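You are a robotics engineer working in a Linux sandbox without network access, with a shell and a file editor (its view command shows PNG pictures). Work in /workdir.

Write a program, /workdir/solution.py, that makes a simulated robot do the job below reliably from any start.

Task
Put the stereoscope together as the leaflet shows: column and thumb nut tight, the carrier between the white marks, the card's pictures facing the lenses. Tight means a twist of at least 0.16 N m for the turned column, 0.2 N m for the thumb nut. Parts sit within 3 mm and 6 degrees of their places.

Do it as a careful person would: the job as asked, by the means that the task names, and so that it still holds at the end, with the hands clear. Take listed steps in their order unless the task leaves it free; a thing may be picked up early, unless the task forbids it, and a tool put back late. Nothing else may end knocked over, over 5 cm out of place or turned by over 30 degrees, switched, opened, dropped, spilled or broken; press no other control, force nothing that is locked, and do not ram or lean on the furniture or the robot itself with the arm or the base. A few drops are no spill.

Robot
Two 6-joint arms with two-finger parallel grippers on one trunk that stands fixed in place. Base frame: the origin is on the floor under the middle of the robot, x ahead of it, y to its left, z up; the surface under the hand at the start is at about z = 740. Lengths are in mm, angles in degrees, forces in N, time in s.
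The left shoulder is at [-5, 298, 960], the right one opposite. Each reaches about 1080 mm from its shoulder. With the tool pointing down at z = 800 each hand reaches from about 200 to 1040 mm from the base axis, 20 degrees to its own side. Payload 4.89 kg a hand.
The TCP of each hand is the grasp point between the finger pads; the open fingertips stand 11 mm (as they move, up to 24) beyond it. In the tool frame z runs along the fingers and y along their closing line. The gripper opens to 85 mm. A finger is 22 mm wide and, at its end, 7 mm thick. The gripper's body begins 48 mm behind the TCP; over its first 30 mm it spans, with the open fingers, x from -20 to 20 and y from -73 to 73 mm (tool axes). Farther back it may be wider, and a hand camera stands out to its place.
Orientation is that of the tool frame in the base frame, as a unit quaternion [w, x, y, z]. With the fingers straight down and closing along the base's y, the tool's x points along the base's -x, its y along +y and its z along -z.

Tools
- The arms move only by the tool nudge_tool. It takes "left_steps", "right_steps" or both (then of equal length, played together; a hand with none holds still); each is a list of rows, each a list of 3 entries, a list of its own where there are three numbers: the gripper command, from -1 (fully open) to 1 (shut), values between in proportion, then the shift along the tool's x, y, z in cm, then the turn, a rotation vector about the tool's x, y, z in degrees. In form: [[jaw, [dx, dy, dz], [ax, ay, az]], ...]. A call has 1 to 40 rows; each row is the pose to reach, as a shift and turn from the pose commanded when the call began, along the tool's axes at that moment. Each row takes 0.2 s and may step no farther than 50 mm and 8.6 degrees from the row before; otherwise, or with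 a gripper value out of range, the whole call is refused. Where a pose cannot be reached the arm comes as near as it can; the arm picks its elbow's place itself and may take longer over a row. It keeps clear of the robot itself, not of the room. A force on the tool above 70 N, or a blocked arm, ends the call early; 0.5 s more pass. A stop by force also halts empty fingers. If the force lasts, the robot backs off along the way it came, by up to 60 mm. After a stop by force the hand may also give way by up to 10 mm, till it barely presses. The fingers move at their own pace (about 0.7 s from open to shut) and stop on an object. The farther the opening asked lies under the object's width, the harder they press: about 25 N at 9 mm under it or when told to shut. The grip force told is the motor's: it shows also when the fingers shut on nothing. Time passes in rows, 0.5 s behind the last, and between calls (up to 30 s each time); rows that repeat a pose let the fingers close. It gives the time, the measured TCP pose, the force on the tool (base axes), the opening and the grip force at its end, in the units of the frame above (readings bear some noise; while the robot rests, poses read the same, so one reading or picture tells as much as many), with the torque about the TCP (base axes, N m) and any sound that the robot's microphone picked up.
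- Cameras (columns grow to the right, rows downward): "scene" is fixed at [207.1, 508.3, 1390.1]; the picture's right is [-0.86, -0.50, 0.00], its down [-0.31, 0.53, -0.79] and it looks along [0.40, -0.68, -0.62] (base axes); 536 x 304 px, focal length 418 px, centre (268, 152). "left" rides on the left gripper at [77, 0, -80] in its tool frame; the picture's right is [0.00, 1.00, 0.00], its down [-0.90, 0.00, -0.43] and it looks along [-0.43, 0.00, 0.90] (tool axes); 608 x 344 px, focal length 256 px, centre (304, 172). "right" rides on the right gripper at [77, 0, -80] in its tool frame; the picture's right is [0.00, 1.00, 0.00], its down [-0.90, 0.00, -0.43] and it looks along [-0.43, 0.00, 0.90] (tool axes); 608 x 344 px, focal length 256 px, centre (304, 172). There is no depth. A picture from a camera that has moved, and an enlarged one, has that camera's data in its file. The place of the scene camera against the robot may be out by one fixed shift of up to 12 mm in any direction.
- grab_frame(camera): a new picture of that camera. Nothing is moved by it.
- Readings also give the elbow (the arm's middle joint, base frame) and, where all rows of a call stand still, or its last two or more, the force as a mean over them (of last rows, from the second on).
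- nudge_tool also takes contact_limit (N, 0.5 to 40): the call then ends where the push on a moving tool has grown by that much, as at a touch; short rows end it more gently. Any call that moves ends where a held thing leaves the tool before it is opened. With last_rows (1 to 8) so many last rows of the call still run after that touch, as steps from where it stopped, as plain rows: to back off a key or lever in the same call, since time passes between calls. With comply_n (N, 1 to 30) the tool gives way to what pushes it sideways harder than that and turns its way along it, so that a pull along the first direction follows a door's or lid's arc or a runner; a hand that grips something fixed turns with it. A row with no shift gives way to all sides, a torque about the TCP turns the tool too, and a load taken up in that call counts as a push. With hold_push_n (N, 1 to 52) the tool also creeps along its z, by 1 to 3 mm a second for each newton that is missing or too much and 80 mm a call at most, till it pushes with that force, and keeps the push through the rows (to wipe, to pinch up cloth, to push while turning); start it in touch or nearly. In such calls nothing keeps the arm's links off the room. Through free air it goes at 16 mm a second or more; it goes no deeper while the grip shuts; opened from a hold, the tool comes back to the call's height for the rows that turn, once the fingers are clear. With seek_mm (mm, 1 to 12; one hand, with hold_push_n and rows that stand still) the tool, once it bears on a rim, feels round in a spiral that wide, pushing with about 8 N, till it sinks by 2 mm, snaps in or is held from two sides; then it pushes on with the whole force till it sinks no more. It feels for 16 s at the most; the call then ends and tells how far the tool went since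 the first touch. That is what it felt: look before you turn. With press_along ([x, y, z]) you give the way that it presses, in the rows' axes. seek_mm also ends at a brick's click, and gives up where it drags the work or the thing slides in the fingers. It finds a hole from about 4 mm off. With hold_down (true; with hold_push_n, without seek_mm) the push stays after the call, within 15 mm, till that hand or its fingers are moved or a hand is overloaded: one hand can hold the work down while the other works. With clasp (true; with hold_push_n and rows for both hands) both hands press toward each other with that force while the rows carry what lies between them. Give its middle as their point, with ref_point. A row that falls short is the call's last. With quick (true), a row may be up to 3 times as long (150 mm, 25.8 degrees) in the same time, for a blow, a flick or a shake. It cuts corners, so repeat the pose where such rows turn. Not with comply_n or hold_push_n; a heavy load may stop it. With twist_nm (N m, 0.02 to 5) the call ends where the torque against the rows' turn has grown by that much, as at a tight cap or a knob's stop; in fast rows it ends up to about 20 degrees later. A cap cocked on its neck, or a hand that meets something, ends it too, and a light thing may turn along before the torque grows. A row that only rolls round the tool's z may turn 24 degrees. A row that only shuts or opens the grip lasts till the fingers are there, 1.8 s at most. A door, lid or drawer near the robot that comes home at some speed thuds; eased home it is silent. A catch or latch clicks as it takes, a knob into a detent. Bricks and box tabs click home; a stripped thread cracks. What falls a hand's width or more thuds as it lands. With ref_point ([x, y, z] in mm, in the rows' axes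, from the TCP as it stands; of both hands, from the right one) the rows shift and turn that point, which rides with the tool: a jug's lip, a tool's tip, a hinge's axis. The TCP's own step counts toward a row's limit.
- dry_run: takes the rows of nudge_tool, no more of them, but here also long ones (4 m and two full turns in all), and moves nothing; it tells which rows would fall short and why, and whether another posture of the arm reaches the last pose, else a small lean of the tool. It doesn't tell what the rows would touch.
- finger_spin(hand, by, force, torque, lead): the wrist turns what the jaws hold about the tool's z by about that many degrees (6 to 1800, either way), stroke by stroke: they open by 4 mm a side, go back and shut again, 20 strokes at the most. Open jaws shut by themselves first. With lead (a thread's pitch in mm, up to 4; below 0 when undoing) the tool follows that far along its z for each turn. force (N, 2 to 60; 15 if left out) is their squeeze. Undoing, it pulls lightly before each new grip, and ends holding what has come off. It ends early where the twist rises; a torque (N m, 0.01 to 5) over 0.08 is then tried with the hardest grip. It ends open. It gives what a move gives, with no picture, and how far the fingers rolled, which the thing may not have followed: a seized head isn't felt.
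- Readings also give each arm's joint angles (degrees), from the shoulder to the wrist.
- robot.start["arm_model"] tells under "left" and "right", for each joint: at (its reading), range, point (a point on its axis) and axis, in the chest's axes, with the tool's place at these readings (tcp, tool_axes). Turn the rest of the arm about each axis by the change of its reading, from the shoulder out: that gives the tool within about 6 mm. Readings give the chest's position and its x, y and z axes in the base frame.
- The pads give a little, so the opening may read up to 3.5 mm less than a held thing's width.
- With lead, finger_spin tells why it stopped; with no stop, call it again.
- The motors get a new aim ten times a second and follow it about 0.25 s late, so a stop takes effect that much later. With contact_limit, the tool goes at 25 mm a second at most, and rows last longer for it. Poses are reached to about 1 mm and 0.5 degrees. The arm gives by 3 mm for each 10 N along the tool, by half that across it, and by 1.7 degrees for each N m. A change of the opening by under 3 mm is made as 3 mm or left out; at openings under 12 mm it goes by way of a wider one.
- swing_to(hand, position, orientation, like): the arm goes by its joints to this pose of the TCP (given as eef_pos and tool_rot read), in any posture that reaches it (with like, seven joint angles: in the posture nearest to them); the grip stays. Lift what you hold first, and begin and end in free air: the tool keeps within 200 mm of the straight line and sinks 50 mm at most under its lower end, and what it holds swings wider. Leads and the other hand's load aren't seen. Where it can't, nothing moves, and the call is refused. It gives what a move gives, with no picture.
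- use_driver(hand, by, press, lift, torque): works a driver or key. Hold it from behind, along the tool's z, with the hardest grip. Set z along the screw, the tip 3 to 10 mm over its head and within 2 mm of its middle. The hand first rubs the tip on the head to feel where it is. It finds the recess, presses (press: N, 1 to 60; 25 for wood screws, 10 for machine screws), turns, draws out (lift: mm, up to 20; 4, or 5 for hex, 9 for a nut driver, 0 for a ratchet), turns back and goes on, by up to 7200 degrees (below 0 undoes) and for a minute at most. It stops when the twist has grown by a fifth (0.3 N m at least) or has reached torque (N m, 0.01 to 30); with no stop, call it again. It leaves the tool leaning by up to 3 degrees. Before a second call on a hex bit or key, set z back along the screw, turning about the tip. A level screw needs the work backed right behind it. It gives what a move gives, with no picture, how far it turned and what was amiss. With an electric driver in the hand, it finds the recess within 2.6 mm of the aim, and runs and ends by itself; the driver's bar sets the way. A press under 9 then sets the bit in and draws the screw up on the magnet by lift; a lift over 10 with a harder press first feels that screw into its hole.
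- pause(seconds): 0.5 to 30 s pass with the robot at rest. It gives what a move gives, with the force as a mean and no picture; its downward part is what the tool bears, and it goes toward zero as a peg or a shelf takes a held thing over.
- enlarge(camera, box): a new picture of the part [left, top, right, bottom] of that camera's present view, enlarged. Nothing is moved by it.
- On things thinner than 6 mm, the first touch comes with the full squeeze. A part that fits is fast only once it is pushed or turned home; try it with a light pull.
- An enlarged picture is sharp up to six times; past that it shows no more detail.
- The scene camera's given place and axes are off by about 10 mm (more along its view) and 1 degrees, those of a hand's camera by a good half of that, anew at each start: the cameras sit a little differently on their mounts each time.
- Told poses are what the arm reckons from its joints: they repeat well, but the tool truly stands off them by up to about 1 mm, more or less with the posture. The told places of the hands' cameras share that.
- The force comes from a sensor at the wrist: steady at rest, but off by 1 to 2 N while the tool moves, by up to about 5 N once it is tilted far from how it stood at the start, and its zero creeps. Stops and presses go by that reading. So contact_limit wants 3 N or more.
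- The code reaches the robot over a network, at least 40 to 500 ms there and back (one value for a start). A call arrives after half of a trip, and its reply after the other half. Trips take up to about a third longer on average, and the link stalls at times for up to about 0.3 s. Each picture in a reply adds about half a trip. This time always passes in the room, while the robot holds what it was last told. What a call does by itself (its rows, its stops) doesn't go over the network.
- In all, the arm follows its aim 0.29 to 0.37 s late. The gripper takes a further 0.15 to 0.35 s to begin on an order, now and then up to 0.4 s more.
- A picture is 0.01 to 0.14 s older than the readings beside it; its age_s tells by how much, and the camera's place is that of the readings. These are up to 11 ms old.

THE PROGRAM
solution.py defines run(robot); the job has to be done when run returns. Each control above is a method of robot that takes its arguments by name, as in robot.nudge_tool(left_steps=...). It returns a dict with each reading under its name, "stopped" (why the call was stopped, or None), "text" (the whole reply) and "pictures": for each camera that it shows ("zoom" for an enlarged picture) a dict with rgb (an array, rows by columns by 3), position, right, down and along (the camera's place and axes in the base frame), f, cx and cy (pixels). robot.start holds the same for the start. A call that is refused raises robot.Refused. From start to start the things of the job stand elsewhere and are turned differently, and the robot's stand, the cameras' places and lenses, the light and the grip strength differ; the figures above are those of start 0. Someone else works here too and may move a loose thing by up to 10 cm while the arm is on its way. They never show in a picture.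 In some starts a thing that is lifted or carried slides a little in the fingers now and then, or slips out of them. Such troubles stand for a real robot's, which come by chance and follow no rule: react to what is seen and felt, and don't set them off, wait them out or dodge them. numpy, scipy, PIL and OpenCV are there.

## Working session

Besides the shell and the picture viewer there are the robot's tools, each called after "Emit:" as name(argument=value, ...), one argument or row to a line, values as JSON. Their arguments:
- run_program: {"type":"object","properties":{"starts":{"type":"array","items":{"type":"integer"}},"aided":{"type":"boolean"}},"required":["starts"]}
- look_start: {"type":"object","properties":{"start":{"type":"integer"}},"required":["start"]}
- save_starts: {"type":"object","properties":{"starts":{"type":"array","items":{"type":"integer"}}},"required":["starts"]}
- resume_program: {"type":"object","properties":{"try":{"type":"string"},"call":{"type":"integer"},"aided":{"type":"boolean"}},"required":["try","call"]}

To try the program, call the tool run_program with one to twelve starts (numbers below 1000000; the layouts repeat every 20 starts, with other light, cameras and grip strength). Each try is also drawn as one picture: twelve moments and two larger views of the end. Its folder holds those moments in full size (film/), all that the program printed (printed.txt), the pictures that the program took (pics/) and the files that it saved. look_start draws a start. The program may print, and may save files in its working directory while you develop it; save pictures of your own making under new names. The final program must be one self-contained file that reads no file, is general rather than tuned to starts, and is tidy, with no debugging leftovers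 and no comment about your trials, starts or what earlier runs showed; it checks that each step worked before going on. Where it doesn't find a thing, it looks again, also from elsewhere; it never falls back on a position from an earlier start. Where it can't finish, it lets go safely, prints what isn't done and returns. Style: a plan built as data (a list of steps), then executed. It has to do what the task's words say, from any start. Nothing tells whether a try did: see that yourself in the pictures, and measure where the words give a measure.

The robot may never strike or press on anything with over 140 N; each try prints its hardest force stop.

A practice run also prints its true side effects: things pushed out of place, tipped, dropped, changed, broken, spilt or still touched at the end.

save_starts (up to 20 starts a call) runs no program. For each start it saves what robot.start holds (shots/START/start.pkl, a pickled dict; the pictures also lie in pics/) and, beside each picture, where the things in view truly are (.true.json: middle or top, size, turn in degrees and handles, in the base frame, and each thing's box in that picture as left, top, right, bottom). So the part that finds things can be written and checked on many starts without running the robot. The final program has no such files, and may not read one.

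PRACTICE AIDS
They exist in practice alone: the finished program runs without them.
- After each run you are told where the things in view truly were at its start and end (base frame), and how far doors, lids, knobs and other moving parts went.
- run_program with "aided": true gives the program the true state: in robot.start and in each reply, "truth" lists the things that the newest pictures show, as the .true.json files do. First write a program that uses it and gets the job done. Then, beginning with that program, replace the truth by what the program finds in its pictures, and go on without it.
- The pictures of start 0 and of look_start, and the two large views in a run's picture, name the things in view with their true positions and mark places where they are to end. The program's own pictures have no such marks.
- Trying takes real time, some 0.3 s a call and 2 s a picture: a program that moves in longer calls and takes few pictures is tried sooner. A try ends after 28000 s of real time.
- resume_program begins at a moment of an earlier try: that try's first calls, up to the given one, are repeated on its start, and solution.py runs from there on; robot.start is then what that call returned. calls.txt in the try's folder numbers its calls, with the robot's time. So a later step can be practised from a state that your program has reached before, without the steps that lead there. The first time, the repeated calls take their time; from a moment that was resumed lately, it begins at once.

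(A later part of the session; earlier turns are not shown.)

```bash
cd /workdir; ls; ls dev dev/src; wc -l dev/src/*; cat dev/src/10_geom.py dev/src/15_parts.py
```

```text
dev
pics
runs
shots
solution.py
start0
dev:
_all.py
base.py
cal0.pkl
cal1.pkl
dims.py
e1.py
e2.py
e3.py
e4.py
e5.py
e6.py
e7.py
ed.py
fake.py
fk.sh
harness.py
log.sh
m.py
mk.py
mont.py
mounts.pkl
ortho.py
ov.py
ov0.png
ov1.png
ov2.png
ov3.png
ov4.png
r1.py
src
t.png
t1.py
t2.png
t2.py
t3.png
t3.py
t4.py
t5.py
tools.py
truth0.json
truth1.json
truth10.json
truth11.json
truth12.json
truth13.json
truth14.json
truth15.json
truth16.json
truth18.json
truth19.json
truth2.json
truth3.json
truth4.json
truth5.json
truth6.json
truth7.json
truth8.json
truth9.json

dev/src:
10_geom.py
15_parts.py
20_vision.py
25_hand.py
30_search.py
40_room.py
50_bench.py
60_job.py
  269 dev/src/10_geom.py
  172 dev/src/15_parts.py
  245 dev/src/20_vision.py
  256 dev/src/25_hand.py
  159 dev/src/30_search.py
  190 dev/src/40_room.py
  255 dev/src/50_bench.py
  324 dev/src/60_job.py
 1870 total
"""Assembles the stereoscope as its leaflet shows. Lengths are in mm, angles in degrees, poses 4 x 4 matrices."""
import collections
import contextlib
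import copy
import functools
import itertools
from dataclasses import dataclass, field, replace

import cv2
import numpy as np
from scipy import ndimage
from scipy.linalg import block_diag
from scipy.spatial import ConvexHull
from scipy.spatial.distance import cdist
from scipy.spatial.transform import Rotation

# ----------------------------------------------------------------------------------------------------------------
# Poses
# ----------------------------------------------------------------------------------------------------------------

TABLE = 740.0
UP = np.array([0.0, 0.0, 1.0])
inv = np.linalg.inv
norm = np.linalg.norm


def frame(position=(0, 0, 0), axes=np.eye(3)):
    pose = np.eye(4)
    pose[:3, :3], pose[:3, 3] = axes, position
    return pose


def shift(x=0.0, y=0.0, z=0.0):
    return frame((x, y, z))


def turn(x=0.0, y=0.0, z=0.0):
    return frame(axes=Rotation.from_rotvec([x, y, z], degrees=True).as_matrix())


def from_vector(v):
    """The pose of a shift and a rotation vector."""
    return shift(*v[:3]) @ turn(*v[3:])


def to_vector(pose):
    return np.r_[pose[:3, 3], Rotation.from_matrix(pose[:3, :3]).as_rotvec(degrees=True)]


def apply(pose, points):
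    return np.asarray(points, float) @ pose[:3, :3].T + pose[:3, 3]


def unit(v):
    return v / np.maximum(norm(v, axis=-1, keepdims=True), 1e-9)


def angle(a, b):
    return float(np.degrees(np.arccos(np.clip(unit(a) @ unit(b), -1, 1))))


def heading(v):
    return float(np.degrees(np.arctan2(v[1], v[0])))


def raised(pose, height):
    return shift(z=height) @ pose


def levelled(pose, z):
    return shift(*pose[:2, 3], z) @ turn(z=heading(pose[:3, 0]))


def straightened(pose):
    """The same pose, or an upright one if it leans only a little."""
    return levelled(pose, pose[2, 3]) if angle(pose[:3, 2], UP) < 6 else pose


def apart(a, b):
    """The distance between two poses as seen from above."""
    return norm(a[:2, 3] - b[:2, 3])


def gap(a, b):
    """The distance and the angle between two poses."""
    v = to_vector(inv(a) @ b)
    return norm(v[:3]), norm(v[3:])


def between(a, b, step=45.0, swing=8.0):
    """Evenly spaced poses on the straight way from a (left out) to b."""
    v = to_vector(inv(a) @ b)
    count = int(max(1, np.ceil(norm(v[:3]) / step), np.ceil(norm(v[3:]) / swing)))
    return [a @ from_vector(v * i / count) for i in range(1, count + 1)]


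# ----------------------------------------------------------------------------------------------------------------
# Shapes
# ----------------------------------------------------------------------------------------------------------------

class Piece:
    """A convex solid of one material."""

    def __init__(self, points, material, bevel=0.0):
        points = np.array(points, float)
        hull = ConvexHull(points)
        self.material, self.bevel = material, bevel
        self.points = points[hull.vertices]
        self.planes = hull.equations[np.unique(np.round(hull.equations, 3) + 0.0, axis=0, return_index=True)[1]]
        self.triangles, self.normals = points[hull.simplices], hull.equations[:, :3]
        self.edges = [(*points[np.delete(hull.simplices[i], k)], self.normals[i], self.normals[j])
                      for i, neighbours in enumerate(hull.neighbors) for k, j in enumerate(neighbours)
                      if j > i and self.normals[i] @ self.normals[j] < 0.99999]
        self.low, self.high = self.points.min(0), self.points.max(0)
        self.middle = (self.low + self.high) / 2
        self.radius = norm(self.points - self.middle, axis=1).max()

    def distance(self, points):
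        """A lower bound of the distance from the solid; below zero inside."""
        return (points @ self.planes[:, :3].T + self.planes[:, 3]).max(-1)

    def hides(self, points, eye):
        """Which of the points the solid hides from the eye."""
        at_points = points @ self.planes[:, :3].T + self.planes[:, 3]
        at_eye = self.planes[:, :3] @ eye + self.planes[:, 3]
        with np.errstate(divide='ignore', invalid='ignore'):
            crossing = at_points / (at_points - at_eye)
        enter = np.where(at_points > 0, np.where(at_eye > 0, 2.0, crossing), 0.0).max(1)
        leave = np.where((at_points <= 0) & (at_eye > 0), crossing, 1.0).min(1)
        return enter < leave


def box(x, y, z, material, bevel=0.0):
    """A box from its three ranges; a single number stands for a range from minus that to plus that."""
    return Piece(list(itertools.product(*[(-r, r) if np.isscalar(r) else r for r in (x, y, z)])), material, bevel)


def circle(radius, z, x=0.0, y=0.0, sides=32):
    a = np.arange(sides) * 2 * np.pi / sides
    return np.c_[x + radius * np.cos(a), y + radius * np.sin(a), np.full(sides, z)]


def lathe(profile, material, x=0.0, y=0.0, sides=32):
    """A turned solid from (radius, height) pairs."""
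    return Piece(np.vstack([circle(r, z, x, y, sides) for r, z in profile]), material)


def painted(points, normal, closed=False):
    """The edges of a line that is drawn on a face."""
    points, normal = np.array(points, float), np.array(normal, float)
    return [(a, b, normal, normal) for a, b in zip(points, np.roll(points, -1, 0))][:None if closed else -1]


class Shape:
    """Convex pieces, with points spread along their edges and over their skin."""

    def __init__(self, pieces, lines=(), spacing=1.5):
        self.pieces = pieces
        self.corners = np.vstack([p.points for p in pieces])
        self.low, self.high = self.corners.min(0), self.corners.max(0)
        self.middle, self.radius = (self.low + self.high) / 2, norm(self.high - self.low) / 2
        self._spread_edges(lines, spacing)
        self._spread_skin(2 * spacing)
        self.sparse = np.vstack([self.corners[::1 + len(self.corners) // 120], self.skin[::1 + len(self.skin) // 150]])

    def distance(self, points, without=None):
        return np.min([p.distance(points) for p in self.pieces if p is not without] + [np.full(len(points), 1e3)], 0)

    def _spread_edges(self, lines, spacing):
        rows = []
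        for piece in [None] + self.pieces:
            found = []
            for a, b, left, right in (piece.edges if piece else lines):
                count = int(max(1, round(norm(b - a) / spacing)))
                sharp = not piece or left @ right < 0.85
                found += [np.r_[a + (b - a) * (i + 0.5) / count, unit(b - a), left, right, sharp,
                                piece.bevel if piece and sharp else 0.0] for i in range(count)]
            found = np.array(found).reshape(-1, 14)
            if piece:
                at, left, right = found[:, :3], found[:, 6:9], found[:, 9:12]
                for probe in (2 * left - right, 2 * right - left, left + right):
                    found[self.distance(at + 0.2 * probe, piece) < 0, 12] = -1
            rows.append(found[found[:, 12] >= 0])
        rows = np.vstack(rows)
        self.at, self.along, self.left, self.right = np.split(rows[:, :12], 4, 1)
        self.sharp, self.bevel = rows[:, 12] > 0, rows[:, 13]

    def _spread_skin(self, spacing):
        chance = np.random.default_rng(0)
        skin, normals, materials = [], [], []
        for piece in self.pieces:
            t = piece.triangles
            area = norm(np.cross(t[:, 1] - t[:, 0], t[:, 2] - t[:, 0]), axis=1) / 2
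            picks = chance.choice(len(t), int(area.sum() / spacing ** 2) + 4, p=area / area.sum())
            points = np.einsum('nk,nkd->nd', chance.dirichlet([1, 1, 1], len(picks)), t[picks])
            bare = self.distance(points + 0.2 * piece.normals[picks], piece) > 0
            skin.append(points[bare])
            normals.append(piece.normals[picks][bare])
            materials += [piece.material] * int(bare.sum())
        self.skin, self.skin_normals, self.skin_materials = np.vstack(skin), np.vstack(normals), np.array(materials)

    def hides(self, points, eye):
        covered = np.zeros(len(points), bool)
        rays = eye - points
        lengths = np.maximum((rays ** 2).sum(1), 1e-9)

        def passing(thing):
            offsets = thing.middle - points
            nearest = np.clip((offsets * rays).sum(1) / lengths, 0, 1)
            return ((offsets - nearest[:, None] * rays) ** 2).sum(1) < thing.radius ** 2

        for piece in self.pieces if passing(self).any() else ():
            near = ~covered & passing(piece)
            if near.any():
                covered[near] = piece.hides(points[near], eye)
        return covered

    def outline(self, eye):
        """The edge points that show from the eye: their places, directions, numbers, and which lie on a contour."""
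        sight = unit(eye - self.at)
        left, right = (self.left * sight).sum(1), (self.right * sight).sum(1)
        contour = left * right < 0
        index = np.flatnonzero(contour | (self.sharp & (left > 0.08) & (right > 0.08)))
        outward = unit(self.left[index] + self.right[index])
        index, outward = (a[~self.hides(self.at[index] + 0.25 * outward, eye)] for a in (index, outward))
        across = unit(np.cross(self.along[index], sight[index]))
        across *= np.sign((across * outward).sum(1))[:, None]
        rounded = np.where(contour[index, None], across, outward) - self.left[index] - self.right[index]
        return self.at[index] + self.bevel[index, None] * rounded, self.along[index], index, contour[index]


@dataclass(eq=False)
class Body:
    """A shape at a pose."""
    shape: Shape
    pose: np.ndarray
    kind: str = ''

    @property
    def middle(self):
        return apply(self.pose, self.shape.middle)

    def balls(self, pose=None):
        """Points all over the body, at its own pose or another, as balls of no size."""
        points = apply(self.pose if pose is None else pose, self.shape.sparse)
        return np.c_[points, np.zeros(len(points))]

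    def clearance(self, balls):
        """The least distance from balls (rows of x, y, z, radius), as far as it is under 40 mm."""
        points, radii, least = apply(inv(self.pose), balls[:, :3]), balls[:, 3], 40.0
        near = norm(np.clip(points, self.shape.low, self.shape.high) - points, axis=1) - radii < least
        points, radii = points[near], radii[near]
        for piece in self.shape.pieces if len(points) else ():
            boxed = norm(np.clip(points, piece.low, piece.high) - points, axis=1) - radii
            near = boxed < least
            if near.any():
                least = min(least, np.maximum(piece.distance(points[near]) - radii[near], boxed[near]).min())
        return least


def hidden(points, eye, screens):
    """Which of the points the bodies hide from the eye."""
    covered = np.zeros(len(points), bool)
    for body in screens:
        back = inv(body.pose)
        covered |= body.shape.hides(apply(back, points), apply(back, eye))
    return covered


# ----------------------------------------------------------------------------------------------------------------
# The parts. Each has its origin in the middle of its underside, z up and x along the rail, from the hood to the card.
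# ----------------------------------------------------------------------------------------------------------------

SIDES = (-1, 1)
HOOD_X, BOARD_X, FIN_X, CARRIER_X = -118.0, -85.0, -53.0, 100.0
PINS = [(x, side * 9.0) for x in (HOOD_X, BOARD_X) for side in SIDES] + [(FIN_X + side * 10, 0) for side in SIDES]
LENS_Y = 31.0


def mirrored(low, high):
    return [(low, high), (-high, -low)]


def oval(x, half_width, half_height):
    a = np.arange(40) * 2 * np.pi / 40
    c, s = np.cos(a).round(9), np.sin(a).round(9)
    return np.c_[np.full(40, x), half_width * np.sign(c) * abs(c) ** 0.55, 37 + half_height * np.sign(s) * abs(s) ** 0.55]


def make_shapes():
    foot = Shape([lathe([(59.5, 0), (59.5, 11), (51, 16), (21, 24)], 'iron', sides=48),
                  lathe([(19, 24), (18, 26)], 'iron'),
                  lathe([(4, 26), (4, 37), (3.2, 38)], 'steel', sides=16)], spacing=2.0)
    column = Shape([lathe([(18.3, 0), (18.3, 7), (13, 13)], 'wood'),
                    lathe([(13, 13), (13, 16), (16, 29), (16, 51), (10.7, 78)], 'wood'),
                    lathe([(10.7, 78), (15, 86), (15, 94)], 'wood'),
                    lathe([(3.8, 94), (3.8, 117), (3, 118)], 'brass', sides=16)])
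    marks = [line for x in (79, 81, 119, 121) for line in painted([(x, -15, 12), (x, 15, 12)], UP)]
    rail = Shape([box((-140, 160), 16, (0, 12), 'wood', 0.5)]
                 + [lathe([(2.3, 12), (2.3, 19), (1.3, 22)], 'brass', x, y, 12) for x, y in PINS],
                 marks + painted(circle(4.5, 12, sides=16), UP, True), spacing=2.0)
    nut = Shape([lathe([(13.3, 3), (13.3, 13), (12.5, 14)], 'brass'), lathe([(9, 0), (9, 3)], 'brass')],
                painted(circle(4.2, 14, sides=16), UP, True))
    hood = Shape([Piece(np.vstack([oval(x, 61, 24.5) for x in (-17.5, 23.5)]), 'tin'),
                  Piece(np.vstack([oval(x, 61, 24.5) for x in (-23.5, -17.5)]), 'felt'),
                  box(20, 20, (0, 13), 'wood', 0.5)], spacing=2.0)
    board = Shape([box(10.5, 60, (0, 12), 'wood', 0.5), box(7, 60, (12, 20), 'wood', 0.5),
                   box(7, 13.5, (20, 74), 'wood', 0.5)]
                  + [box(7, y, (20, 74), 'wood', 0.5) for y in mirrored(48.5, 60)]
                  + [box(x, y, (20, 74), 'wood', 0.3) for x in mirrored(3.5, 7)
                     for y in mirrored(13.5, 17.5) + mirrored(44.5, 48.5)])
    window = [circle(12.8, 0, sides=24)[:, [2, 0, 1]] + (side * 3, 0, 19) for side in SIDES]
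    lens = Shape([box(3, 17, (0, 66), 'brass', 0.5)],
                 [line for ring, side in zip(window, SIDES) for line in painted(ring, (side, 0, 0), True)])
    arch = [(side * (7 + 12 * np.cos(a)), y, 48 + 12 * np.sin(a))
            for side in SIDES for y in (-3, 3) for a in np.linspace(0, np.pi / 2, 7)]
    fin = Shape([box(19, 9, (0, 12), 'wood', 0.5),
                 Piece(arch + list(itertools.product((-19, 19), (-3, 3), [12])), 'wood', 0.5)])
    clip = [(1.5, 24), (4.4, 24), (4.4, 58), (4, 58), (1.5, 50)]
    carrier = Shape([box(11, 96, (12, 24), 'wood', 0.8)]
                    + [box(19, y, (0, 12), 'wood', 0.8) for y in mirrored(17, 24)]
                    + [Piece([(side * x, y, z) for x, z in clip for y in ys], 'brass')
                       for side in SIDES for ys in mirrored(79.5, 85.5)]
                    + [box(4, y, (24, 46), 'brass') for y in mirrored(91, 94)], spacing=2.0)
    card = Shape([box((-0.8, 0), 89, (0, 89), 'print'), box((0, 0.8), 89, (0, 89), 'pasteboard')], spacing=2.5)
    holder = Shape([box(52, 98, (0, 16), 'beech')], spacing=3.0)
    leaflet = Shape([Piece([(x, side * 210, z) for side in SIDES for x, z in ((0, 0), (153, 265), (193, 0))], 'paper')],
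                    spacing=8.0)
    return dict(leaflet=leaflet, foot=foot, column=column, rail=rail, nut=nut, hood=hood, board=board,
                lens=lens, fin=fin, carrier=carrier, card=card, holder=holder)


SHAPES = make_shapes()

# The hues of each material against those of the table, and how much they vary.
COLOURS = dict(wood=((0.32, 0.21, -0.75), (0.12, 0.12, 0.5)), brass=((0.24, 0.70, -0.6), (0.12, 0.22, 0.5)),
               beech=((0.21, 0.31, -0.25), (0.07, 0.10, 0.4)), iron=((0.05, 0.06, -0.75), (0.08, 0.10, 0.35)),
               tin=((0.04, 0.04, 0.3), (0.07, 0.10, 0.6)), felt=((0.50, 0.03, -0.3), (0.18, 0.12, 0.6)),
               paper=((0.06, 0.06, 0.35), (0.08, 0.10, 0.4)), print=((0.14, 0.28, -0.2), (0.2, 0.25, 0.5)),
               pasteboard=((0.03, 0.03, -0.9), (0.07, 0.09, 0.5)))


@dataclass(frozen=True)
class Hold:
    """A way to grip a part: the pads' middle, the closing line, the width there and how far the tips go past it."""
    point: tuple
    closing: tuple
    width: float
    reach: float
    cost: float = 0.0
    leans: tuple = (0, 12, -12, 24, -24, 36, -36)
    fitting: bool = True

    @property
    def approach(self):
        """The opening with which the fingers come and go."""
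        return round(max(self.width + 14, 20))

    def tool(self, lean, flip):
        """The tool's pose in the part's frame, leaning about the closing line."""
        y = np.array(self.closing, float) * flip
        z = Rotation.from_rotvec(np.array(self.closing, float) * lean, degrees=True).apply(-UP)
        return frame(self.point + z * (self.reach - fingertip(self.width)), np.c_[np.cross(y, z), y, z])


X, Y = (1, 0, 0), (0, 1, 0)
STEEP = (0, 15, -15, 30, -30, 45, -45, 60, -60)
HOLDS = dict(
    column=[Hold((0, 0, 75), Y, 30, 18, leans=(0,)), Hold((0, 0, 42), Y, 32, 8, 1, STEEP, False)],
    rail=[Hold((x, 0, 8), Y, 32, reach, abs(x - 12) / 60 + (5.5 - reach) / 10)
          for x in (12, 35, -15, 60) for reach in (5.5, 3, 0.5)],
    nut=[Hold((0, 0, 9), Y, 26.5, 5.5, leans=(0,)), Hold((0, 0, 9), Y, 26.5, 2.5, 1, fitting=False)],
    hood=[Hold((0, 0, 60), X, 47, 14)],
    board=[Hold((0, 0, 69), X, 14, reach, (5 - reach) / 5) for reach in (5, 3, 1)]
    + [Hold((0, 0, 60), Y, 35, 8, 1, STEEP, False)],
    lens=[Hold((0, 0, 60), X, 6, reach, (11 - reach) / 30) for reach in (11, 4, 2, 0)],
    fin=[Hold((0, 0, 46), Y, 6, reach, (12 - reach) / 30) for reach in (12, 4)],
    carrier=[Hold((0, y, 19), X, 22, reach, abs(y) / 60 + (4.5 - reach) / 5)
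             for y, reach in ((0, 4.5), (0, 2), (42, 4.5), (-42, 4.5))],
    card=[Hold((0, y, 78), X, 1.6, 10, abs(y) / 60) for y in (0, 30, -30)])
TURNS = dict(column=12, nut=12, foot=12, board=2, lens=2, fin=2, carrier=2, holder=2)
SLOTS = dict(lens=[(-35, 45, 6), (-35, -45, 6)], card=[(35, 0, 6)])
FALLS = dict(column=[X], nut=[UP], rail=[Y, (0, -1, 0), UP], hood=[X, (-1, 0, 0), UP], board=[X], lens=[X], fin=[Y, X],
             carrier=[X, UP], card=[X])


def likenesses(kind):
    """The turns about its upright axis that leave a part looking the same."""
    count = TURNS.get(kind, 1)
    return [turn(z=360 * i / count) for i in range(count)]


@dataclass(frozen=True)
class Step:
    """A step of the leaflet: a part goes down by depth onto its base, where it then sits at seat.

    Twist is the torque that it is to be tightened to; berth is how far along the rail it keeps off on its way there.
    """
    part: str
    base: str
    seat: tuple
    depth: float
    twist: float = 0.0
    berth: float = 0.0

    @property
    def rise(self):
        """How far above its seat or its resting place the part is clear of it."""
        return max(self.depth + 14, 30)

    @property
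    def slack(self):
        """How far above its seat the part may seem to stop when it has gone in."""
        return self.depth - 2.5 if self.twist else min(self.depth / 2, 7)


PLAN = [Step('column', 'foot', (0, 0, 26), 12, twist=0.16),
        Step('rail', 'column', (0, 0, 94), 24),
        Step('nut', 'column', (0, 0, 106), 12, twist=0.2),
        Step('hood', 'rail', (HOOD_X, 0, 12), 10),
        Step('board', 'rail', (BOARD_X, 0, 12), 10, berth=6),
        Step('lens 1', 'board', (0, LENS_Y, 20), 54),
        Step('lens 2', 'board', (0, -LENS_Y, 20), 54),
        Step('fin', 'rail', (FIN_X, 0, 12), 10, berth=5),
        Step('carrier', 'rail', (CARRIER_X, 0, 0), 12),
        Step('card', 'carrier', (0, 0, 24), 34)]
STEPS = {step.part: step for step in PLAN}
PITCH = 1.25


def seat_height(name):
    return seat_height(STEPS[name].base) + STEPS[name].seat[2] if name in STEPS else TABLE


def seat_of(step, bodies, bearing):
    """The pose that a step's part is to have; the rail, which can turn on the column, gets the given bearing."""
    seat = levelled(bodies[step.base].pose @ shift(*step.seat), seat_height(step.part))
    return shift(*seat[:3, 3]) @ turn(z=bearing) if step.part == 'rail' else seat
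```

```bash
cd /workdir; cat dev/src/20_vision.py dev/src/25_hand.py
```

```text
# ----------------------------------------------------------------------------------------------------------------
# Pictures, and fitting shapes to their edges
# ----------------------------------------------------------------------------------------------------------------

CAMERA = frame((77, 0, -80), np.array([[0, 1, 0], [-0.9026, 0, -0.4306], [-0.4306, 0, 0.9026]]).T)
CAMERA[:3, :3] = Rotation.from_matrix(CAMERA[:3, :3]).as_matrix()
DEGREE = np.pi / 180


class Mount:
    """How a hand camera truly sits against its told place, and the hues that the table has in its pictures."""
    SPREAD = np.array([5.0, 4.0, 8.0, 0.6, 0.6, 0.6])

    def __init__(self):
        self.pose, self.table = np.eye(4), np.zeros(3)


class View:
    """A picture of a hand camera; screens are the bodies that may hide something in it."""

    def __init__(self, picture, tcp, mount, screens=()):
        self.rgb, self.mount, self.screens = picture['rgb'], mount, list(screens)
        axes = Rotation.from_matrix(np.c_[picture['right'], picture['down'], picture['along']]).as_matrix()
        self.tool = frame(tcp, axes @ CAMERA[:3, :3].T)
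        self.told = self.tool @ CAMERA
        self.f, self.centre = picture['f'], np.array([picture['cx'], picture['cy']]) - 0.5
        self.size = np.array(self.rgb.shape[1::-1])
        red, green, blue = np.moveaxis(self.rgb.astype(np.float32), 2, 0)
        self.tones = np.dstack([(red + green + blue) / 3, red - green, green - blue])

    @property
    def pose(self):
        return self.told @ self.mount.pose

    def from_tool(self):
        """The same view in the tool's frame, for things that ride with the tool."""
        view, back = copy.copy(self), inv(self.tool)
        view.told, view.tool = CAMERA, np.eye(4)
        view.screens = [replace(body, pose=back @ body.pose) for body in self.screens]
        return view

    def without(self, body):
        view = copy.copy(self)
        view.screens = [screen for screen in self.screens if screen is not body]
        return view

    def pixels(self, points):
        local = apply(inv(self.pose), points)
        return self.centre + self.f * local[..., :2] / np.maximum(local[..., 2:], 1e-3)

    def holds(self, pixels, margin=0):
        return ((pixels >= margin) & (pixels <= self.size - 1 - margin)).all(-1)

    def hidden(self, points, owner=None):
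        return hidden(points, self.pose[:3, 3], [body for body in self.screens if body is not owner])

    def worth(self):
        """For each pixel, how much it tells about the table: nothing where a finger is, little where it looks far."""
        columns, rows = np.meshgrid(*[np.arange(n) for n in self.size])
        rays = unit(np.dstack([columns - self.centre[0], rows - self.centre[1], np.full(rows.shape, self.f)]))
        worth = (np.maximum(0, -rays @ self.pose[2, :3]) ** 3).astype(np.float32)
        for piece in self.screens[-1].shape.pieces:
            corners = np.clip(self.pixels(apply(self.screens[-1].pose, piece.points)), -5000, 5000)
            cv2.fillConvexPoly(worth, cv2.convexHull(corners.astype(np.int32)), 0)
        return cv2.erode(worth, np.ones((7, 7)), borderValue=0)


def sample(image, pixels):
    flat = pixels.reshape(len(pixels), -1, 2).astype(np.float32)
    values = cv2.remap(image, flat[..., 0], flat[..., 1], cv2.INTER_LINEAR, borderMode=cv2.BORDER_REPLICATE)
    return values.reshape(pixels.shape[:-1] + image.shape[2:])


class Trace:
    """The picture's edges across one body's outline in one view, and how the outline moves with the poses."""
    STEPS, PEAKS = 24, 4

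    def __init__(self, view, body, reach):
        to_camera = inv(view.pose) @ body.pose
        at, along, index, contour = body.shape.outline(inv(to_camera)[:3, 3])
        local, tangent = apply(to_camera, at), along @ to_camera[:3, :3].T
        depth = np.maximum(local[:, 2:], 1e-3)
        pixels = view.centre + view.f * local[:, :2] / depth
        course = tangent[:, :2] - local[:, :2] / depth * tangent[:, 2:]
        keep = view.holds(pixels, 4) & (norm(course, axis=1) > 0.2)
        keep[keep] = ~view.hidden(apply(body.pose, at[keep]), body)
        self.count = int(keep.sum())
        if not self.count:
            return
        at, local, depth, course = at[keep], local[keep], depth[keep], course[keep]
        self.index, self.contour, self.pixels = index[keep], contour[keep], pixels[keep]
        self.weight = np.minimum(norm(course, axis=1), 1) * np.where(self.contour, 1.0, 0.5)
        self.scale = view.f / float(np.median(depth))
        course = unit(course)
        self.normal = np.c_[-course[:, 1], course[:, 0]]
        lever = np.c_[self.normal, -(self.normal * local[:, :2] / depth).sum(1)] * view.f / depth / self.scale
        self.by_mount = -np.c_[lever, np.cross(local, lever) * DEGREE]
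        lever = lever @ to_camera[:3, :3]
        self.by_pose = np.c_[lever, np.cross(at, lever) * DEGREE]
        self._find_edges(view, course, reach)

    def _find_edges(self, view, course, reach):
        step = max(0.5, reach * self.scale / self.STEPS)
        steps = np.arange(-self.STEPS - 4, self.STEPS + 5) * step
        aside = np.array([-1, -0.5, 0, 0.5, 1]) * np.clip(0.7 * self.scale, 1.5, 5)
        tones = cv2.GaussianBlur(view.tones, (0, 0), step / 2) if step > 1 else view.tones
        grid = (self.pixels[:, None, None] + steps[:, None, None] * self.normal[:, None, None]
                + aside[:, None] * course[:, None, None])
        profile = sample(tones, grid).mean(2)
        width = max(1.0, 1.0 / step)
        slope = ndimage.gaussian_filter1d(profile, width, axis=1, order=1) * width * 2.5
        level = ndimage.uniform_filter1d(profile[..., 0], 9, axis=1) + 25
        strength = np.sqrt((slope ** 2) @ np.array([1.0, 2.0, 2.0])) / level
        before, middle, after = strength[:, 3:-5], strength[:, 4:-4], strength[:, 5:-3]
        self.step = step / self.scale
        self.response = middle / (middle + 0.15)
        peaks = np.where((middle > before) & (middle >= after), middle, 0)
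        best = np.argsort(-peaks, 1)[:, :self.PEAKS]
        before, middle, after, peaks = (np.take_along_axis(a, best, 1) for a in (before, middle, after, peaks))
        fine = np.clip(0.5 * (before - after) / np.minimum(before - 2 * middle + after, -1e-6), -0.5, 0.5)
        self.offsets = (best - self.STEPS + fine) * self.step
        self.strengths = peaks ** 2 / (peaks ** 2 + 0.12 ** 2)

    def match(self, moved, tolerance):
        """For an outline moved by so much: each point's distance from its edge, and how far to trust that."""
        misses = self.offsets - moved[:, None]
        likely = self.strengths * np.exp(-0.5 * (misses / tolerance) ** 2)
        total = likely.sum(1)
        return (likely * misses).sum(1) / (total + 1e-9), self.weight * np.minimum(total, 1)


def outer(spread, axes):
    """The stiffness that holds a pose within a spread, which is given along and about other axes than its own."""
    change = np.zeros((6, 6))
    change[:3, :3] = change[3:, 3:] = axes[:3, :3]
    change[:3, 3:] = np.cross(axes[:3, 3], axes[:3, :3].T).T * DEGREE
    return change.T @ np.diag(1 / np.array(spread, float) ** 2) @ change


@dataclass
class Guess:
    """A body to be fitted to its views. It lies within spread of its present pose, along and about the given axes."""
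    body: Body
    views: list
    spread: tuple
    axes: np.ndarray = None

    def __post_init__(self):
        self.pose = self.body.pose.copy()
        self.axes = frame(self.body.middle) if self.axes is None else self.axes
        self.stiffness = outer(self.spread, inv(self.axes) @ self.pose)

    def search(self, reach, swing, freedoms=(0, 1, 5)):
        """Moves the body to the best place on a grid of two shifts and a turn, numbered as in spread."""
        traces = [t for t in (Trace(view, self.body, 1.6 * reach) for view in self.views) if t.count]
        shifts = np.linspace(-reach, reach, 21)
        swings = np.linspace(-swing, swing, 11) if swing else [0]
        grid = np.zeros((21 * 21 * len(swings), 6))
        grid[:, freedoms] = list(itertools.product(shifts, shifts, swings))
        axes = inv(self.body.pose) @ self.axes
        turns = grid[:, 3:] @ axes[:3, :3].T
        moves = np.c_[grid[:, :3] @ axes[:3, :3].T + np.cross(axes[:3, 3], turns) * DEGREE, turns]
        scores = -1e-6 * (grid ** 2).sum(1)
        for t in traces:
            some = np.arange(0, t.count, 1 + t.count // 200)
            places = np.clip(np.rint(moves @ t.by_pose[some].T / t.step).astype(int) + t.STEPS, 0, 2 * t.STEPS)
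            scores += t.response[some, places] @ t.weight[some] * t.count / len(some)
        self.body.pose = self.body.pose @ axes @ from_vector(grid[scores.argmax()]) @ inv(axes)


def fit(guesses, reaches=(3.0, 1.5, 1.0), mount=None):
    """Fits bodies, and a camera's mount if one is given, to the edges in their views.

    Returns for each body the share of its outline that lies on edges.
    """
    free = [g.body for g in guesses] + ([mount] if mount else [])
    priors = [g.pose for g in guesses] + ([np.eye(4)] if mount else [])
    stiffness = block_diag(*[g.stiffness for g in guesses], *([np.diag(mount.SPREAD ** -2)] if mount else []))
    for reach in reaches:
        traces = [(k, Trace(view, g.body, reach)) for k, g in enumerate(guesses) for view in g.views]
        traces = [(k, t) for k, t in traces if t.count]
        strain = np.concatenate([to_vector(inv(prior) @ thing.pose) for prior, thing in zip(priors, free)])
        change = np.zeros(len(strain))
        for narrowing in (0.6, 0.45, 0.35, 0.25, 0.2, 0.2):
            matrix, pull = stiffness.copy(), -stiffness @ (strain + change)
            for k, t in traces:
                columns = np.r_[6 * k:6 * k + 6, 6 * len(guesses):len(strain)]
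                slopes = np.c_[t.by_pose, t.by_mount] if mount else t.by_pose
                misses, trust = t.match(slopes @ change[columns], max(reach * narrowing, 0.7 / t.scale))
                weighed = slopes.T * trust / (0.6 ** 2 + (1.5 / t.scale) ** 2)
                matrix[np.ix_(columns, columns)] += weighed @ slopes
                pull[columns] += weighed @ misses
            change += np.linalg.solve(matrix, pull)
        for k, thing in enumerate(free):
            thing.pose = thing.pose @ from_vector(change[6 * k:6 * k + 6])
    return [edge_share(g.body, g.views) for g in guesses]


def edge_share(body, views):
    """The share of a body's visible outline that lies on edges of the pictures."""
    traces = [t for t in (Trace(view, body, 1.0) for view in views) if t.count]
    found = sum(t.match(np.zeros(t.count), max(0.5, 1.0 / t.scale))[1].sum() for t in traces)
    return float(found / (sum(t.weight.sum() for t in traces) + 5))


def locate(body, views, spread, reach=6.0):
    """Fits a body that is expected within reach of its pose; returns the share of its outline that was found."""
    guess = Guess(body, views, spread)
    share, near = fit([guess], (2.0, 1.2, 0.8))[0], body.pose
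    if reach > 3:
        looks_round = TURNS.get(body.kind, 1) > 2 and abs(body.pose[2, 2]) > 0.9
        guess.search(reach, 0 if looks_round else min(10.0, reach / body.shape.radius / DEGREE))
        farther = fit([guess], (2.0, 1.2, 0.8))[0] if max(gap(near, body.pose)) > 0.5 else 0.0
        if farther > share + 0.02:
            return farther
    body.pose = near
    return share


def hues(rgb):
    """Red over green, green over blue and brightness, as logarithms."""
    red, green, blue = np.moveaxis(np.log(np.asarray(rgb, float) + 8), -1, 0)
    return np.stack([red - green, green - blue, (red + green + blue) / 3], -1)


def colour_share(body, views):
    """How well the views show a body's colours at its pose, from 0 to 1; each of its main materials counts alike."""
    shape, some = body.shape, np.random.default_rng(0).permutation(len(body.shape.skin))[:300]
    some = some[np.isin(shape.skin_materials[some], list(COLOURS))]
    materials, normals = shape.skin_materials[some], shape.skin_normals[some] @ body.pose[:3, :3].T
    points = apply(body.pose, shape.skin[some]) + 0.3 * normals
    means, spreads = np.array([COLOURS[material] for material in materials]).transpose(1, 0, 2)
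    matches, counts = np.zeros(len(some)), np.zeros(len(some))
    for view in views:
        pixels, eye = view.pixels(points), view.pose[:3, 3]
        seen = view.holds(pixels) & ((unit(eye - points) * normals).sum(1) > 0.3)
        seen[seen] = ~(view.hidden(points[seen], body) | hidden(points[seen], eye, [body]))
        if seen.any():
            misses = (hues(sample(view.rgb, pixels[seen])) - view.mount.table - means[seen]) / spreads[seen]
            matches[seen] += np.exp(-0.25 * (misses ** 2).sum(1))
            counts += seen
    groups = [materials == m for m in set(materials) if counts[materials == m].sum() > 0.08 * counts.sum()]
    return float(np.mean([matches[group].sum() / counts[group].sum() for group in groups])) if groups else 0.0


# ----------------------------------------------------------------------------------------------------------------
# The gripper and the arm
# ----------------------------------------------------------------------------------------------------------------

WIDEST = 85.0
DOWN = turn(y=180)
STICKING = np.array([0.6, 0.6, 0.6, 0.3, 0.3, 0.4])


def fingertip(opening):
    """How far the fingertips stand beyond the TCP."""
    return 11 + 0.955 * (np.sqrt(57.15 ** 2 - (opening / 2 - 5.1) ** 2) - 43.2)


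def pad_shape(opening):
    half, tip = opening / 2 + 0.1, fingertip(opening)
    profile = [(10.85, tip - 37), (10.85, tip - 3), (9.95, tip - 0.9), (7.85, tip)]
    pads = [Piece([(a * x, side * y, z) for a in SIDES for y in (half, half + 6.8) for x, z in profile], 'pad')
            for side in SIDES]
    return Shape(pads, spacing=1.0)


@functools.cache
def finger_shape(opening):
    """The fingers and their links, as far as they block the camera's view."""
    half, tip = opening / 2, fingertip(opening)
    pieces = []
    for side in SIDES:
        pieces += [box(11.5, (side * (half - 0.3), side * (half + 8)), (tip - 38, tip + 0.7), 'pad'),
                   box(8.5, (side * (half + 7), side * (half + 15)), (tip - 38, tip - 4), 'pad'),
                   Piece([(a * x, side * y, z) for a in SIDES for x, y, z in (
                       (15, half, tip - 38), (15, half + 17, tip - 34), (15, half + 36, tip - 42),
                       (15, 76, -66), (20, half, tip - 44), (20, 5, -78))], 'pad')]
    return Shape(pieces, spacing=50)


def row_of_balls(a, b, radius, count):
    return np.c_[np.linspace(a, b, count), np.full(count, radius)]


@functools.cache
def hand_balls(opening):
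    """Balls (x, y, z, radius) in the tool frame that cover the gripper and its camera."""
    half, tip = opening / 2, fingertip(opening)
    knuckle = (half + 26, tip - 44)
    rows = [row_of_balls((x, half + y, tip - (1 if abs(x) < 9 else 2)), (x, half + y, tip - 36), 1, 11)
            for x in (-10, -7, -3.5, 0, 3.5, 7, 10) for y in (1, 6)]
    rows += [row_of_balls((x, half + 10, tip - 9), (x, half + 10, tip - 37), 4, 6) for x in (-3.5, 3.5)]
    rows += [row_of_balls((x, half + 8, tip - 43), (x, *knuckle), 7, 3) for x in (-8, 0, 8)]
    rows += [row_of_balls((x, *knuckle), (x, 60 + opening / 20, -64), 8, 5) for x in (-7, 7)]
    rows += [row_of_balls((x, half + 8, tip - 46), (x, 13, -75), 7, 5) for x in (-13, 0, 13)]
    rows += [[(0, 0, -63, 15), (0, 18, -63, 15), (0, 25, -85, 20), (0, 50, -78, 14), (-40, 12, -90, 20),
              (-40, 12, -110, 20), (90, 5, -92, 22), (62, 0, -110, 12), (0, 0, -135, 45), (0, 0, -175, 45)]]
    balls = np.vstack(rows)
    return np.vstack([balls, balls * (1, -1, 1, 1)])


def placed(pose, balls):
    return np.c_[apply(pose, balls[:, :3]), balls[:, 3]]


class Trouble(Exception):
    """A step did not go as it should."""


@dataclass
class Load:
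    """A part in a hand: where it came from, the wrist's upward force without it, its pose in the hand (grip),
    and how it last showed there in a picture (seen, share).
    """
    body: Body
    hold: Hold
    origin: np.ndarray
    free: float
    grip: np.ndarray
    seen: np.ndarray = None
    share: float = 0.0


class Link:
    """The robot and its newest readings."""

    def __init__(self, robot):
        self.robot, self.readings = robot, dict(robot.start)

    def call(self, control, **arguments):
        try:
            reply = getattr(self.robot, control)(**arguments)
        except self.robot.Refused as refusal:
            raise Trouble(f'{control} was refused: {refusal}') from refusal
        self.readings.update(reply)
        return reply


class Arm:
    """One arm with its gripper and its camera."""
    UPPER, FORE, SIDEWAYS, WRIST, TOOL = 425.0, 392.2, 134.0, 100.0, 242.0
    ROLL = 168.0

    def __init__(self, link, side):
        self.link, self.side, self.mount = link, side, Mount()
        self.mirror = np.array([1, -1 if side == 'left' else 1, 1])
        self.base = np.add(link.readings['chest position'], link.readings['arm_model'][side]['point'][0])
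        self.aim, self.commanded = WIDEST, self.pose
        self.load, self.pads = None, []
        view = self._view(link.readings['pictures'][side], [])
        self.mount.table, self.first_view = np.median(hues(view.rgb[view.worth() > 0.5]), 0), view

    @property
    def pose(self):
        w, x, y, z = self.link.readings[self.side + '_tool_rot']
        return frame(self.link.readings[self.side + '_eef_pos'], Rotation.from_quat([x, y, z, w]).as_matrix())

    @property
    def opening(self):
        return float(np.clip(self.link.readings[self.side + '_opening'], 0, WIDEST + 0.5))

    @property
    def force(self):
        return np.array(self.link.readings[self.side + '_wrist_force'])

    @property
    def twist(self):
        """The torque that works against a clockwise turn of a tool that points down."""
        return self.link.readings[self.side + '_ft_torque'][2]

    @property
    def cargo(self):
        """Points of what the hand holds, as balls in the tool frame."""
        return np.zeros((0, 4)) if self.load is None else self.load.body.balls(self.load.grip)

    def holds(self):
        """Whether the fingers still stand apart as on their load."""
        return self.opening > max(0.9, self.load.hold.width - 8)

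    def height_over(self, seat):
        if not self.holds():
            raise Trouble(f'the {self.load.body.kind} has slipped out of the fingers')
        return (self.pose @ self.load.grip)[2, 3] - seat[2, 3]

    def _wrist(self, position, z):
        """The wrist's middle, the normal of the arm's plane and the last link but one, as on a right arm."""
        z = z * self.mirror
        wrist = (position - self.base) * self.mirror - self.TOOL * z
        bearing = np.arctan2(wrist[1], wrist[0]) - np.arcsin(self.SIDEWAYS / max(norm(wrist[:2]), self.SIDEWAYS))
        inward = np.array([-np.sin(bearing), np.cos(bearing), 0])
        return wrist, inward, unit(np.cross(z, inward))

    def roll(self, pose):
        """The last joint's angle at a pose."""
        link = self._wrist(pose[:3, 3], pose[:3, 2])[2]
        x, z = pose[:3, 0] * self.mirror, pose[:3, 2] * self.mirror
        return float(np.degrees(np.arctan2(np.cross(-link, x) @ z, -link @ x)))

    def rolled(self, position, z, roll):
        """The pose with that position, tool axis and angle of the last joint."""
        link = self._wrist(position, z)[2]
        x = -(link * np.cos(roll * DEGREE) + np.cross(z * self.mirror, link) * np.sin(roll * DEGREE)) * self.mirror
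        return frame(position, np.c_[x, np.cross(z, x), z])

    def links(self, pose):
        """Balls that cover the arm at a pose, or None where the pose is beyond its joints."""
        wrist, inward, link = self._wrist(pose[:3, 3], pose[:3, 2])
        z, ahead = pose[:3, 2] * self.mirror, np.cross(inward, UP)
        joint = wrist - self.WRIST * link - (self.SIDEWAYS - 7) * inward
        along, span = joint @ ahead, np.hypot(joint @ ahead, joint[2])
        if not (240 < span < 806 and along > 130 and abs(z @ inward) < 0.94 and abs(self.roll(pose)) < self.ROLL):
            return None
        lean = np.arctan2(along, joint[2]) - np.arccos(
            (self.UPPER ** 2 + span ** 2 - self.FORE ** 2) / (2 * self.UPPER * span))
        elbow = self.UPPER * (np.sin(lean) * ahead + np.cos(lean) * UP) + 7 * inward
        if not -55 < heading((link @ ahead, link[2])) + heading((joint[2] - elbow[2], along - elbow @ ahead)) < 200:
            return None
        balls = np.vstack([row_of_balls(138 * inward, elbow + 131 * inward, 60, 7),
                           row_of_balls(elbow, elbow + 65 * inward, 62, 2), row_of_balls(elbow, joint, 46, 8),
                           row_of_balls(joint - 8 * inward, joint + 127 * inward - 15 * link, 50, 4),
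                           row_of_balls(wrist - 55 * link, wrist, 48, 2),
                           row_of_balls(wrist - 15 * z, wrist + 45 * z, 50, 2)])
        return np.c_[balls[:, :3] * self.mirror + self.base, balls[:, 3]]

    def swing(self, a, b, step=44.0, swing=7.0):
        """Poses from a (left out) to b along a line, on which the last joint turns evenly."""
        rolls = self.roll(a), self.roll(b)
        rough = norm(b[:3, 3] - a[:3, 3]) / step, abs(rolls[1] - rolls[0]) / swing, gap(a, b)[1] / swing
        for count in itertools.count(int(max(1, *np.ceil(rough)))):
            shares = np.arange(1, count + 1) / count
            poses = [self.rolled(a[:3, 3] + (b[:3, 3] - a[:3, 3]) * s, unit(a[:3, 2] + (b[:3, 2] - a[:3, 2]) * s),
                                 rolls[0] + (rolls[1] - rolls[0]) * s) for s in shares]
            if count > 150 or all(gap(p, q)[1] < swing + 1 for p, q in zip([a] + poses, poses)):
                return poses

    def play(self, poses, opening=None, **options):
        """Takes the tool through the poses, one to a row; returns the last reply."""
        self.aim = self.aim if opening is None else float(np.clip(opening, 0, WIDEST))
        poses = list(poses)
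        while True:
            moves = [to_vector(inv(self.commanded) @ pose) for pose in poses[:40]]
            moves = list(itertools.takewhile(lambda v: norm(v[3:]) < 165, moves))
            reply = self.send(moves, **options)
            if not reply['stopped'] and 'hold_push_n' not in options:
                miss = to_vector(inv(poses[len(moves) - 1]) @ self.pose)
                self.commanded = self.pose @ inv(from_vector(np.clip(0.65 * miss, -STICKING, STICKING)))
            poses = poses[len(moves):]
            if reply['stopped'] or not poses:
                return reply

    def send(self, moves, **options):
        """One call of rows, each a shift and a rotation vector from the commanded pose."""
        rows = [[1 - 2 * self.aim / WIDEST, (v[:3] / 10).tolist(), v[3:].tolist()] for v in np.array(moves, float)]
        reply = self.link.call('nudge_tool', **{self.side + '_steps': rows}, **options)
        sunk = 0 if reply['stopped'] else 0.45 * options.get('hold_push_n', 0)
        self.commanded = self.pose @ shift(z=sunk)
        return reply

    def move(self, poses, **options):
        """Plays the poses; it is an error if anything stops the tool on its way."""
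        stopped = self.play(poses, **options)['stopped']
        if stopped:
            raise Trouble(f'the {self.side} arm was stopped ({stopped})')

    def settle(self, goal, point=np.eye(4)):
        """Corrects the pose until a point that rides with the tool is where the goal puts it."""
        for _ in range(2):
            distance, twist = gap(self.pose @ point, goal @ point)
            if distance < 0.5 and twist < 0.6:
                break
            self.move([shift(1.5, 1.5, 1.5) @ goal] * 2 + [goal] * 2)

    def set_fingers(self, opening):
        self.aim, commanded = opening, self.commanded
        self.send([np.zeros(6)])
        self.commanded = commanded

    def picture(self, screens, points=None):
        """A new view, enlarged to the given points if there are any."""
        if points is None:
            picture = self.link.call('grab_frame', camera=self.side)['pictures'][self.side]
        else:
            picture = self.link.call('enlarge', camera=self.side, box=self._window(points))['pictures']['zoom']
        return self._view(picture, screens)

    def _view(self, picture, screens):
        view = View(picture, self.pose[:3, 3], self.mount, screens)
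        view.screens.append(Body(finger_shape(round(self.opening)), view.tool))
        return view

    def _window(self, points):
        whole = self.link.robot.start['pictures'][self.side]
        size = np.array(whole['rgb'].shape[1::-1])
        local = apply(inv(self.pose @ CAMERA @ self.mount.pose), points)
        pixels = np.clip((whole['cx'], whole['cy']) + whole['f'] * local[:, :2] / np.maximum(local[:, 2:], 20), 0, size)
        half = size / 2 * np.clip(((np.ptp(pixels, axis=0) + 8) / size).max(), 1 / 6, 0.9)
        middle = np.clip((pixels.min(0) + pixels.max(0)) / 2, half, size - half)
        return np.rint(np.r_[middle - half, middle + half]).astype(int).tolist()
```

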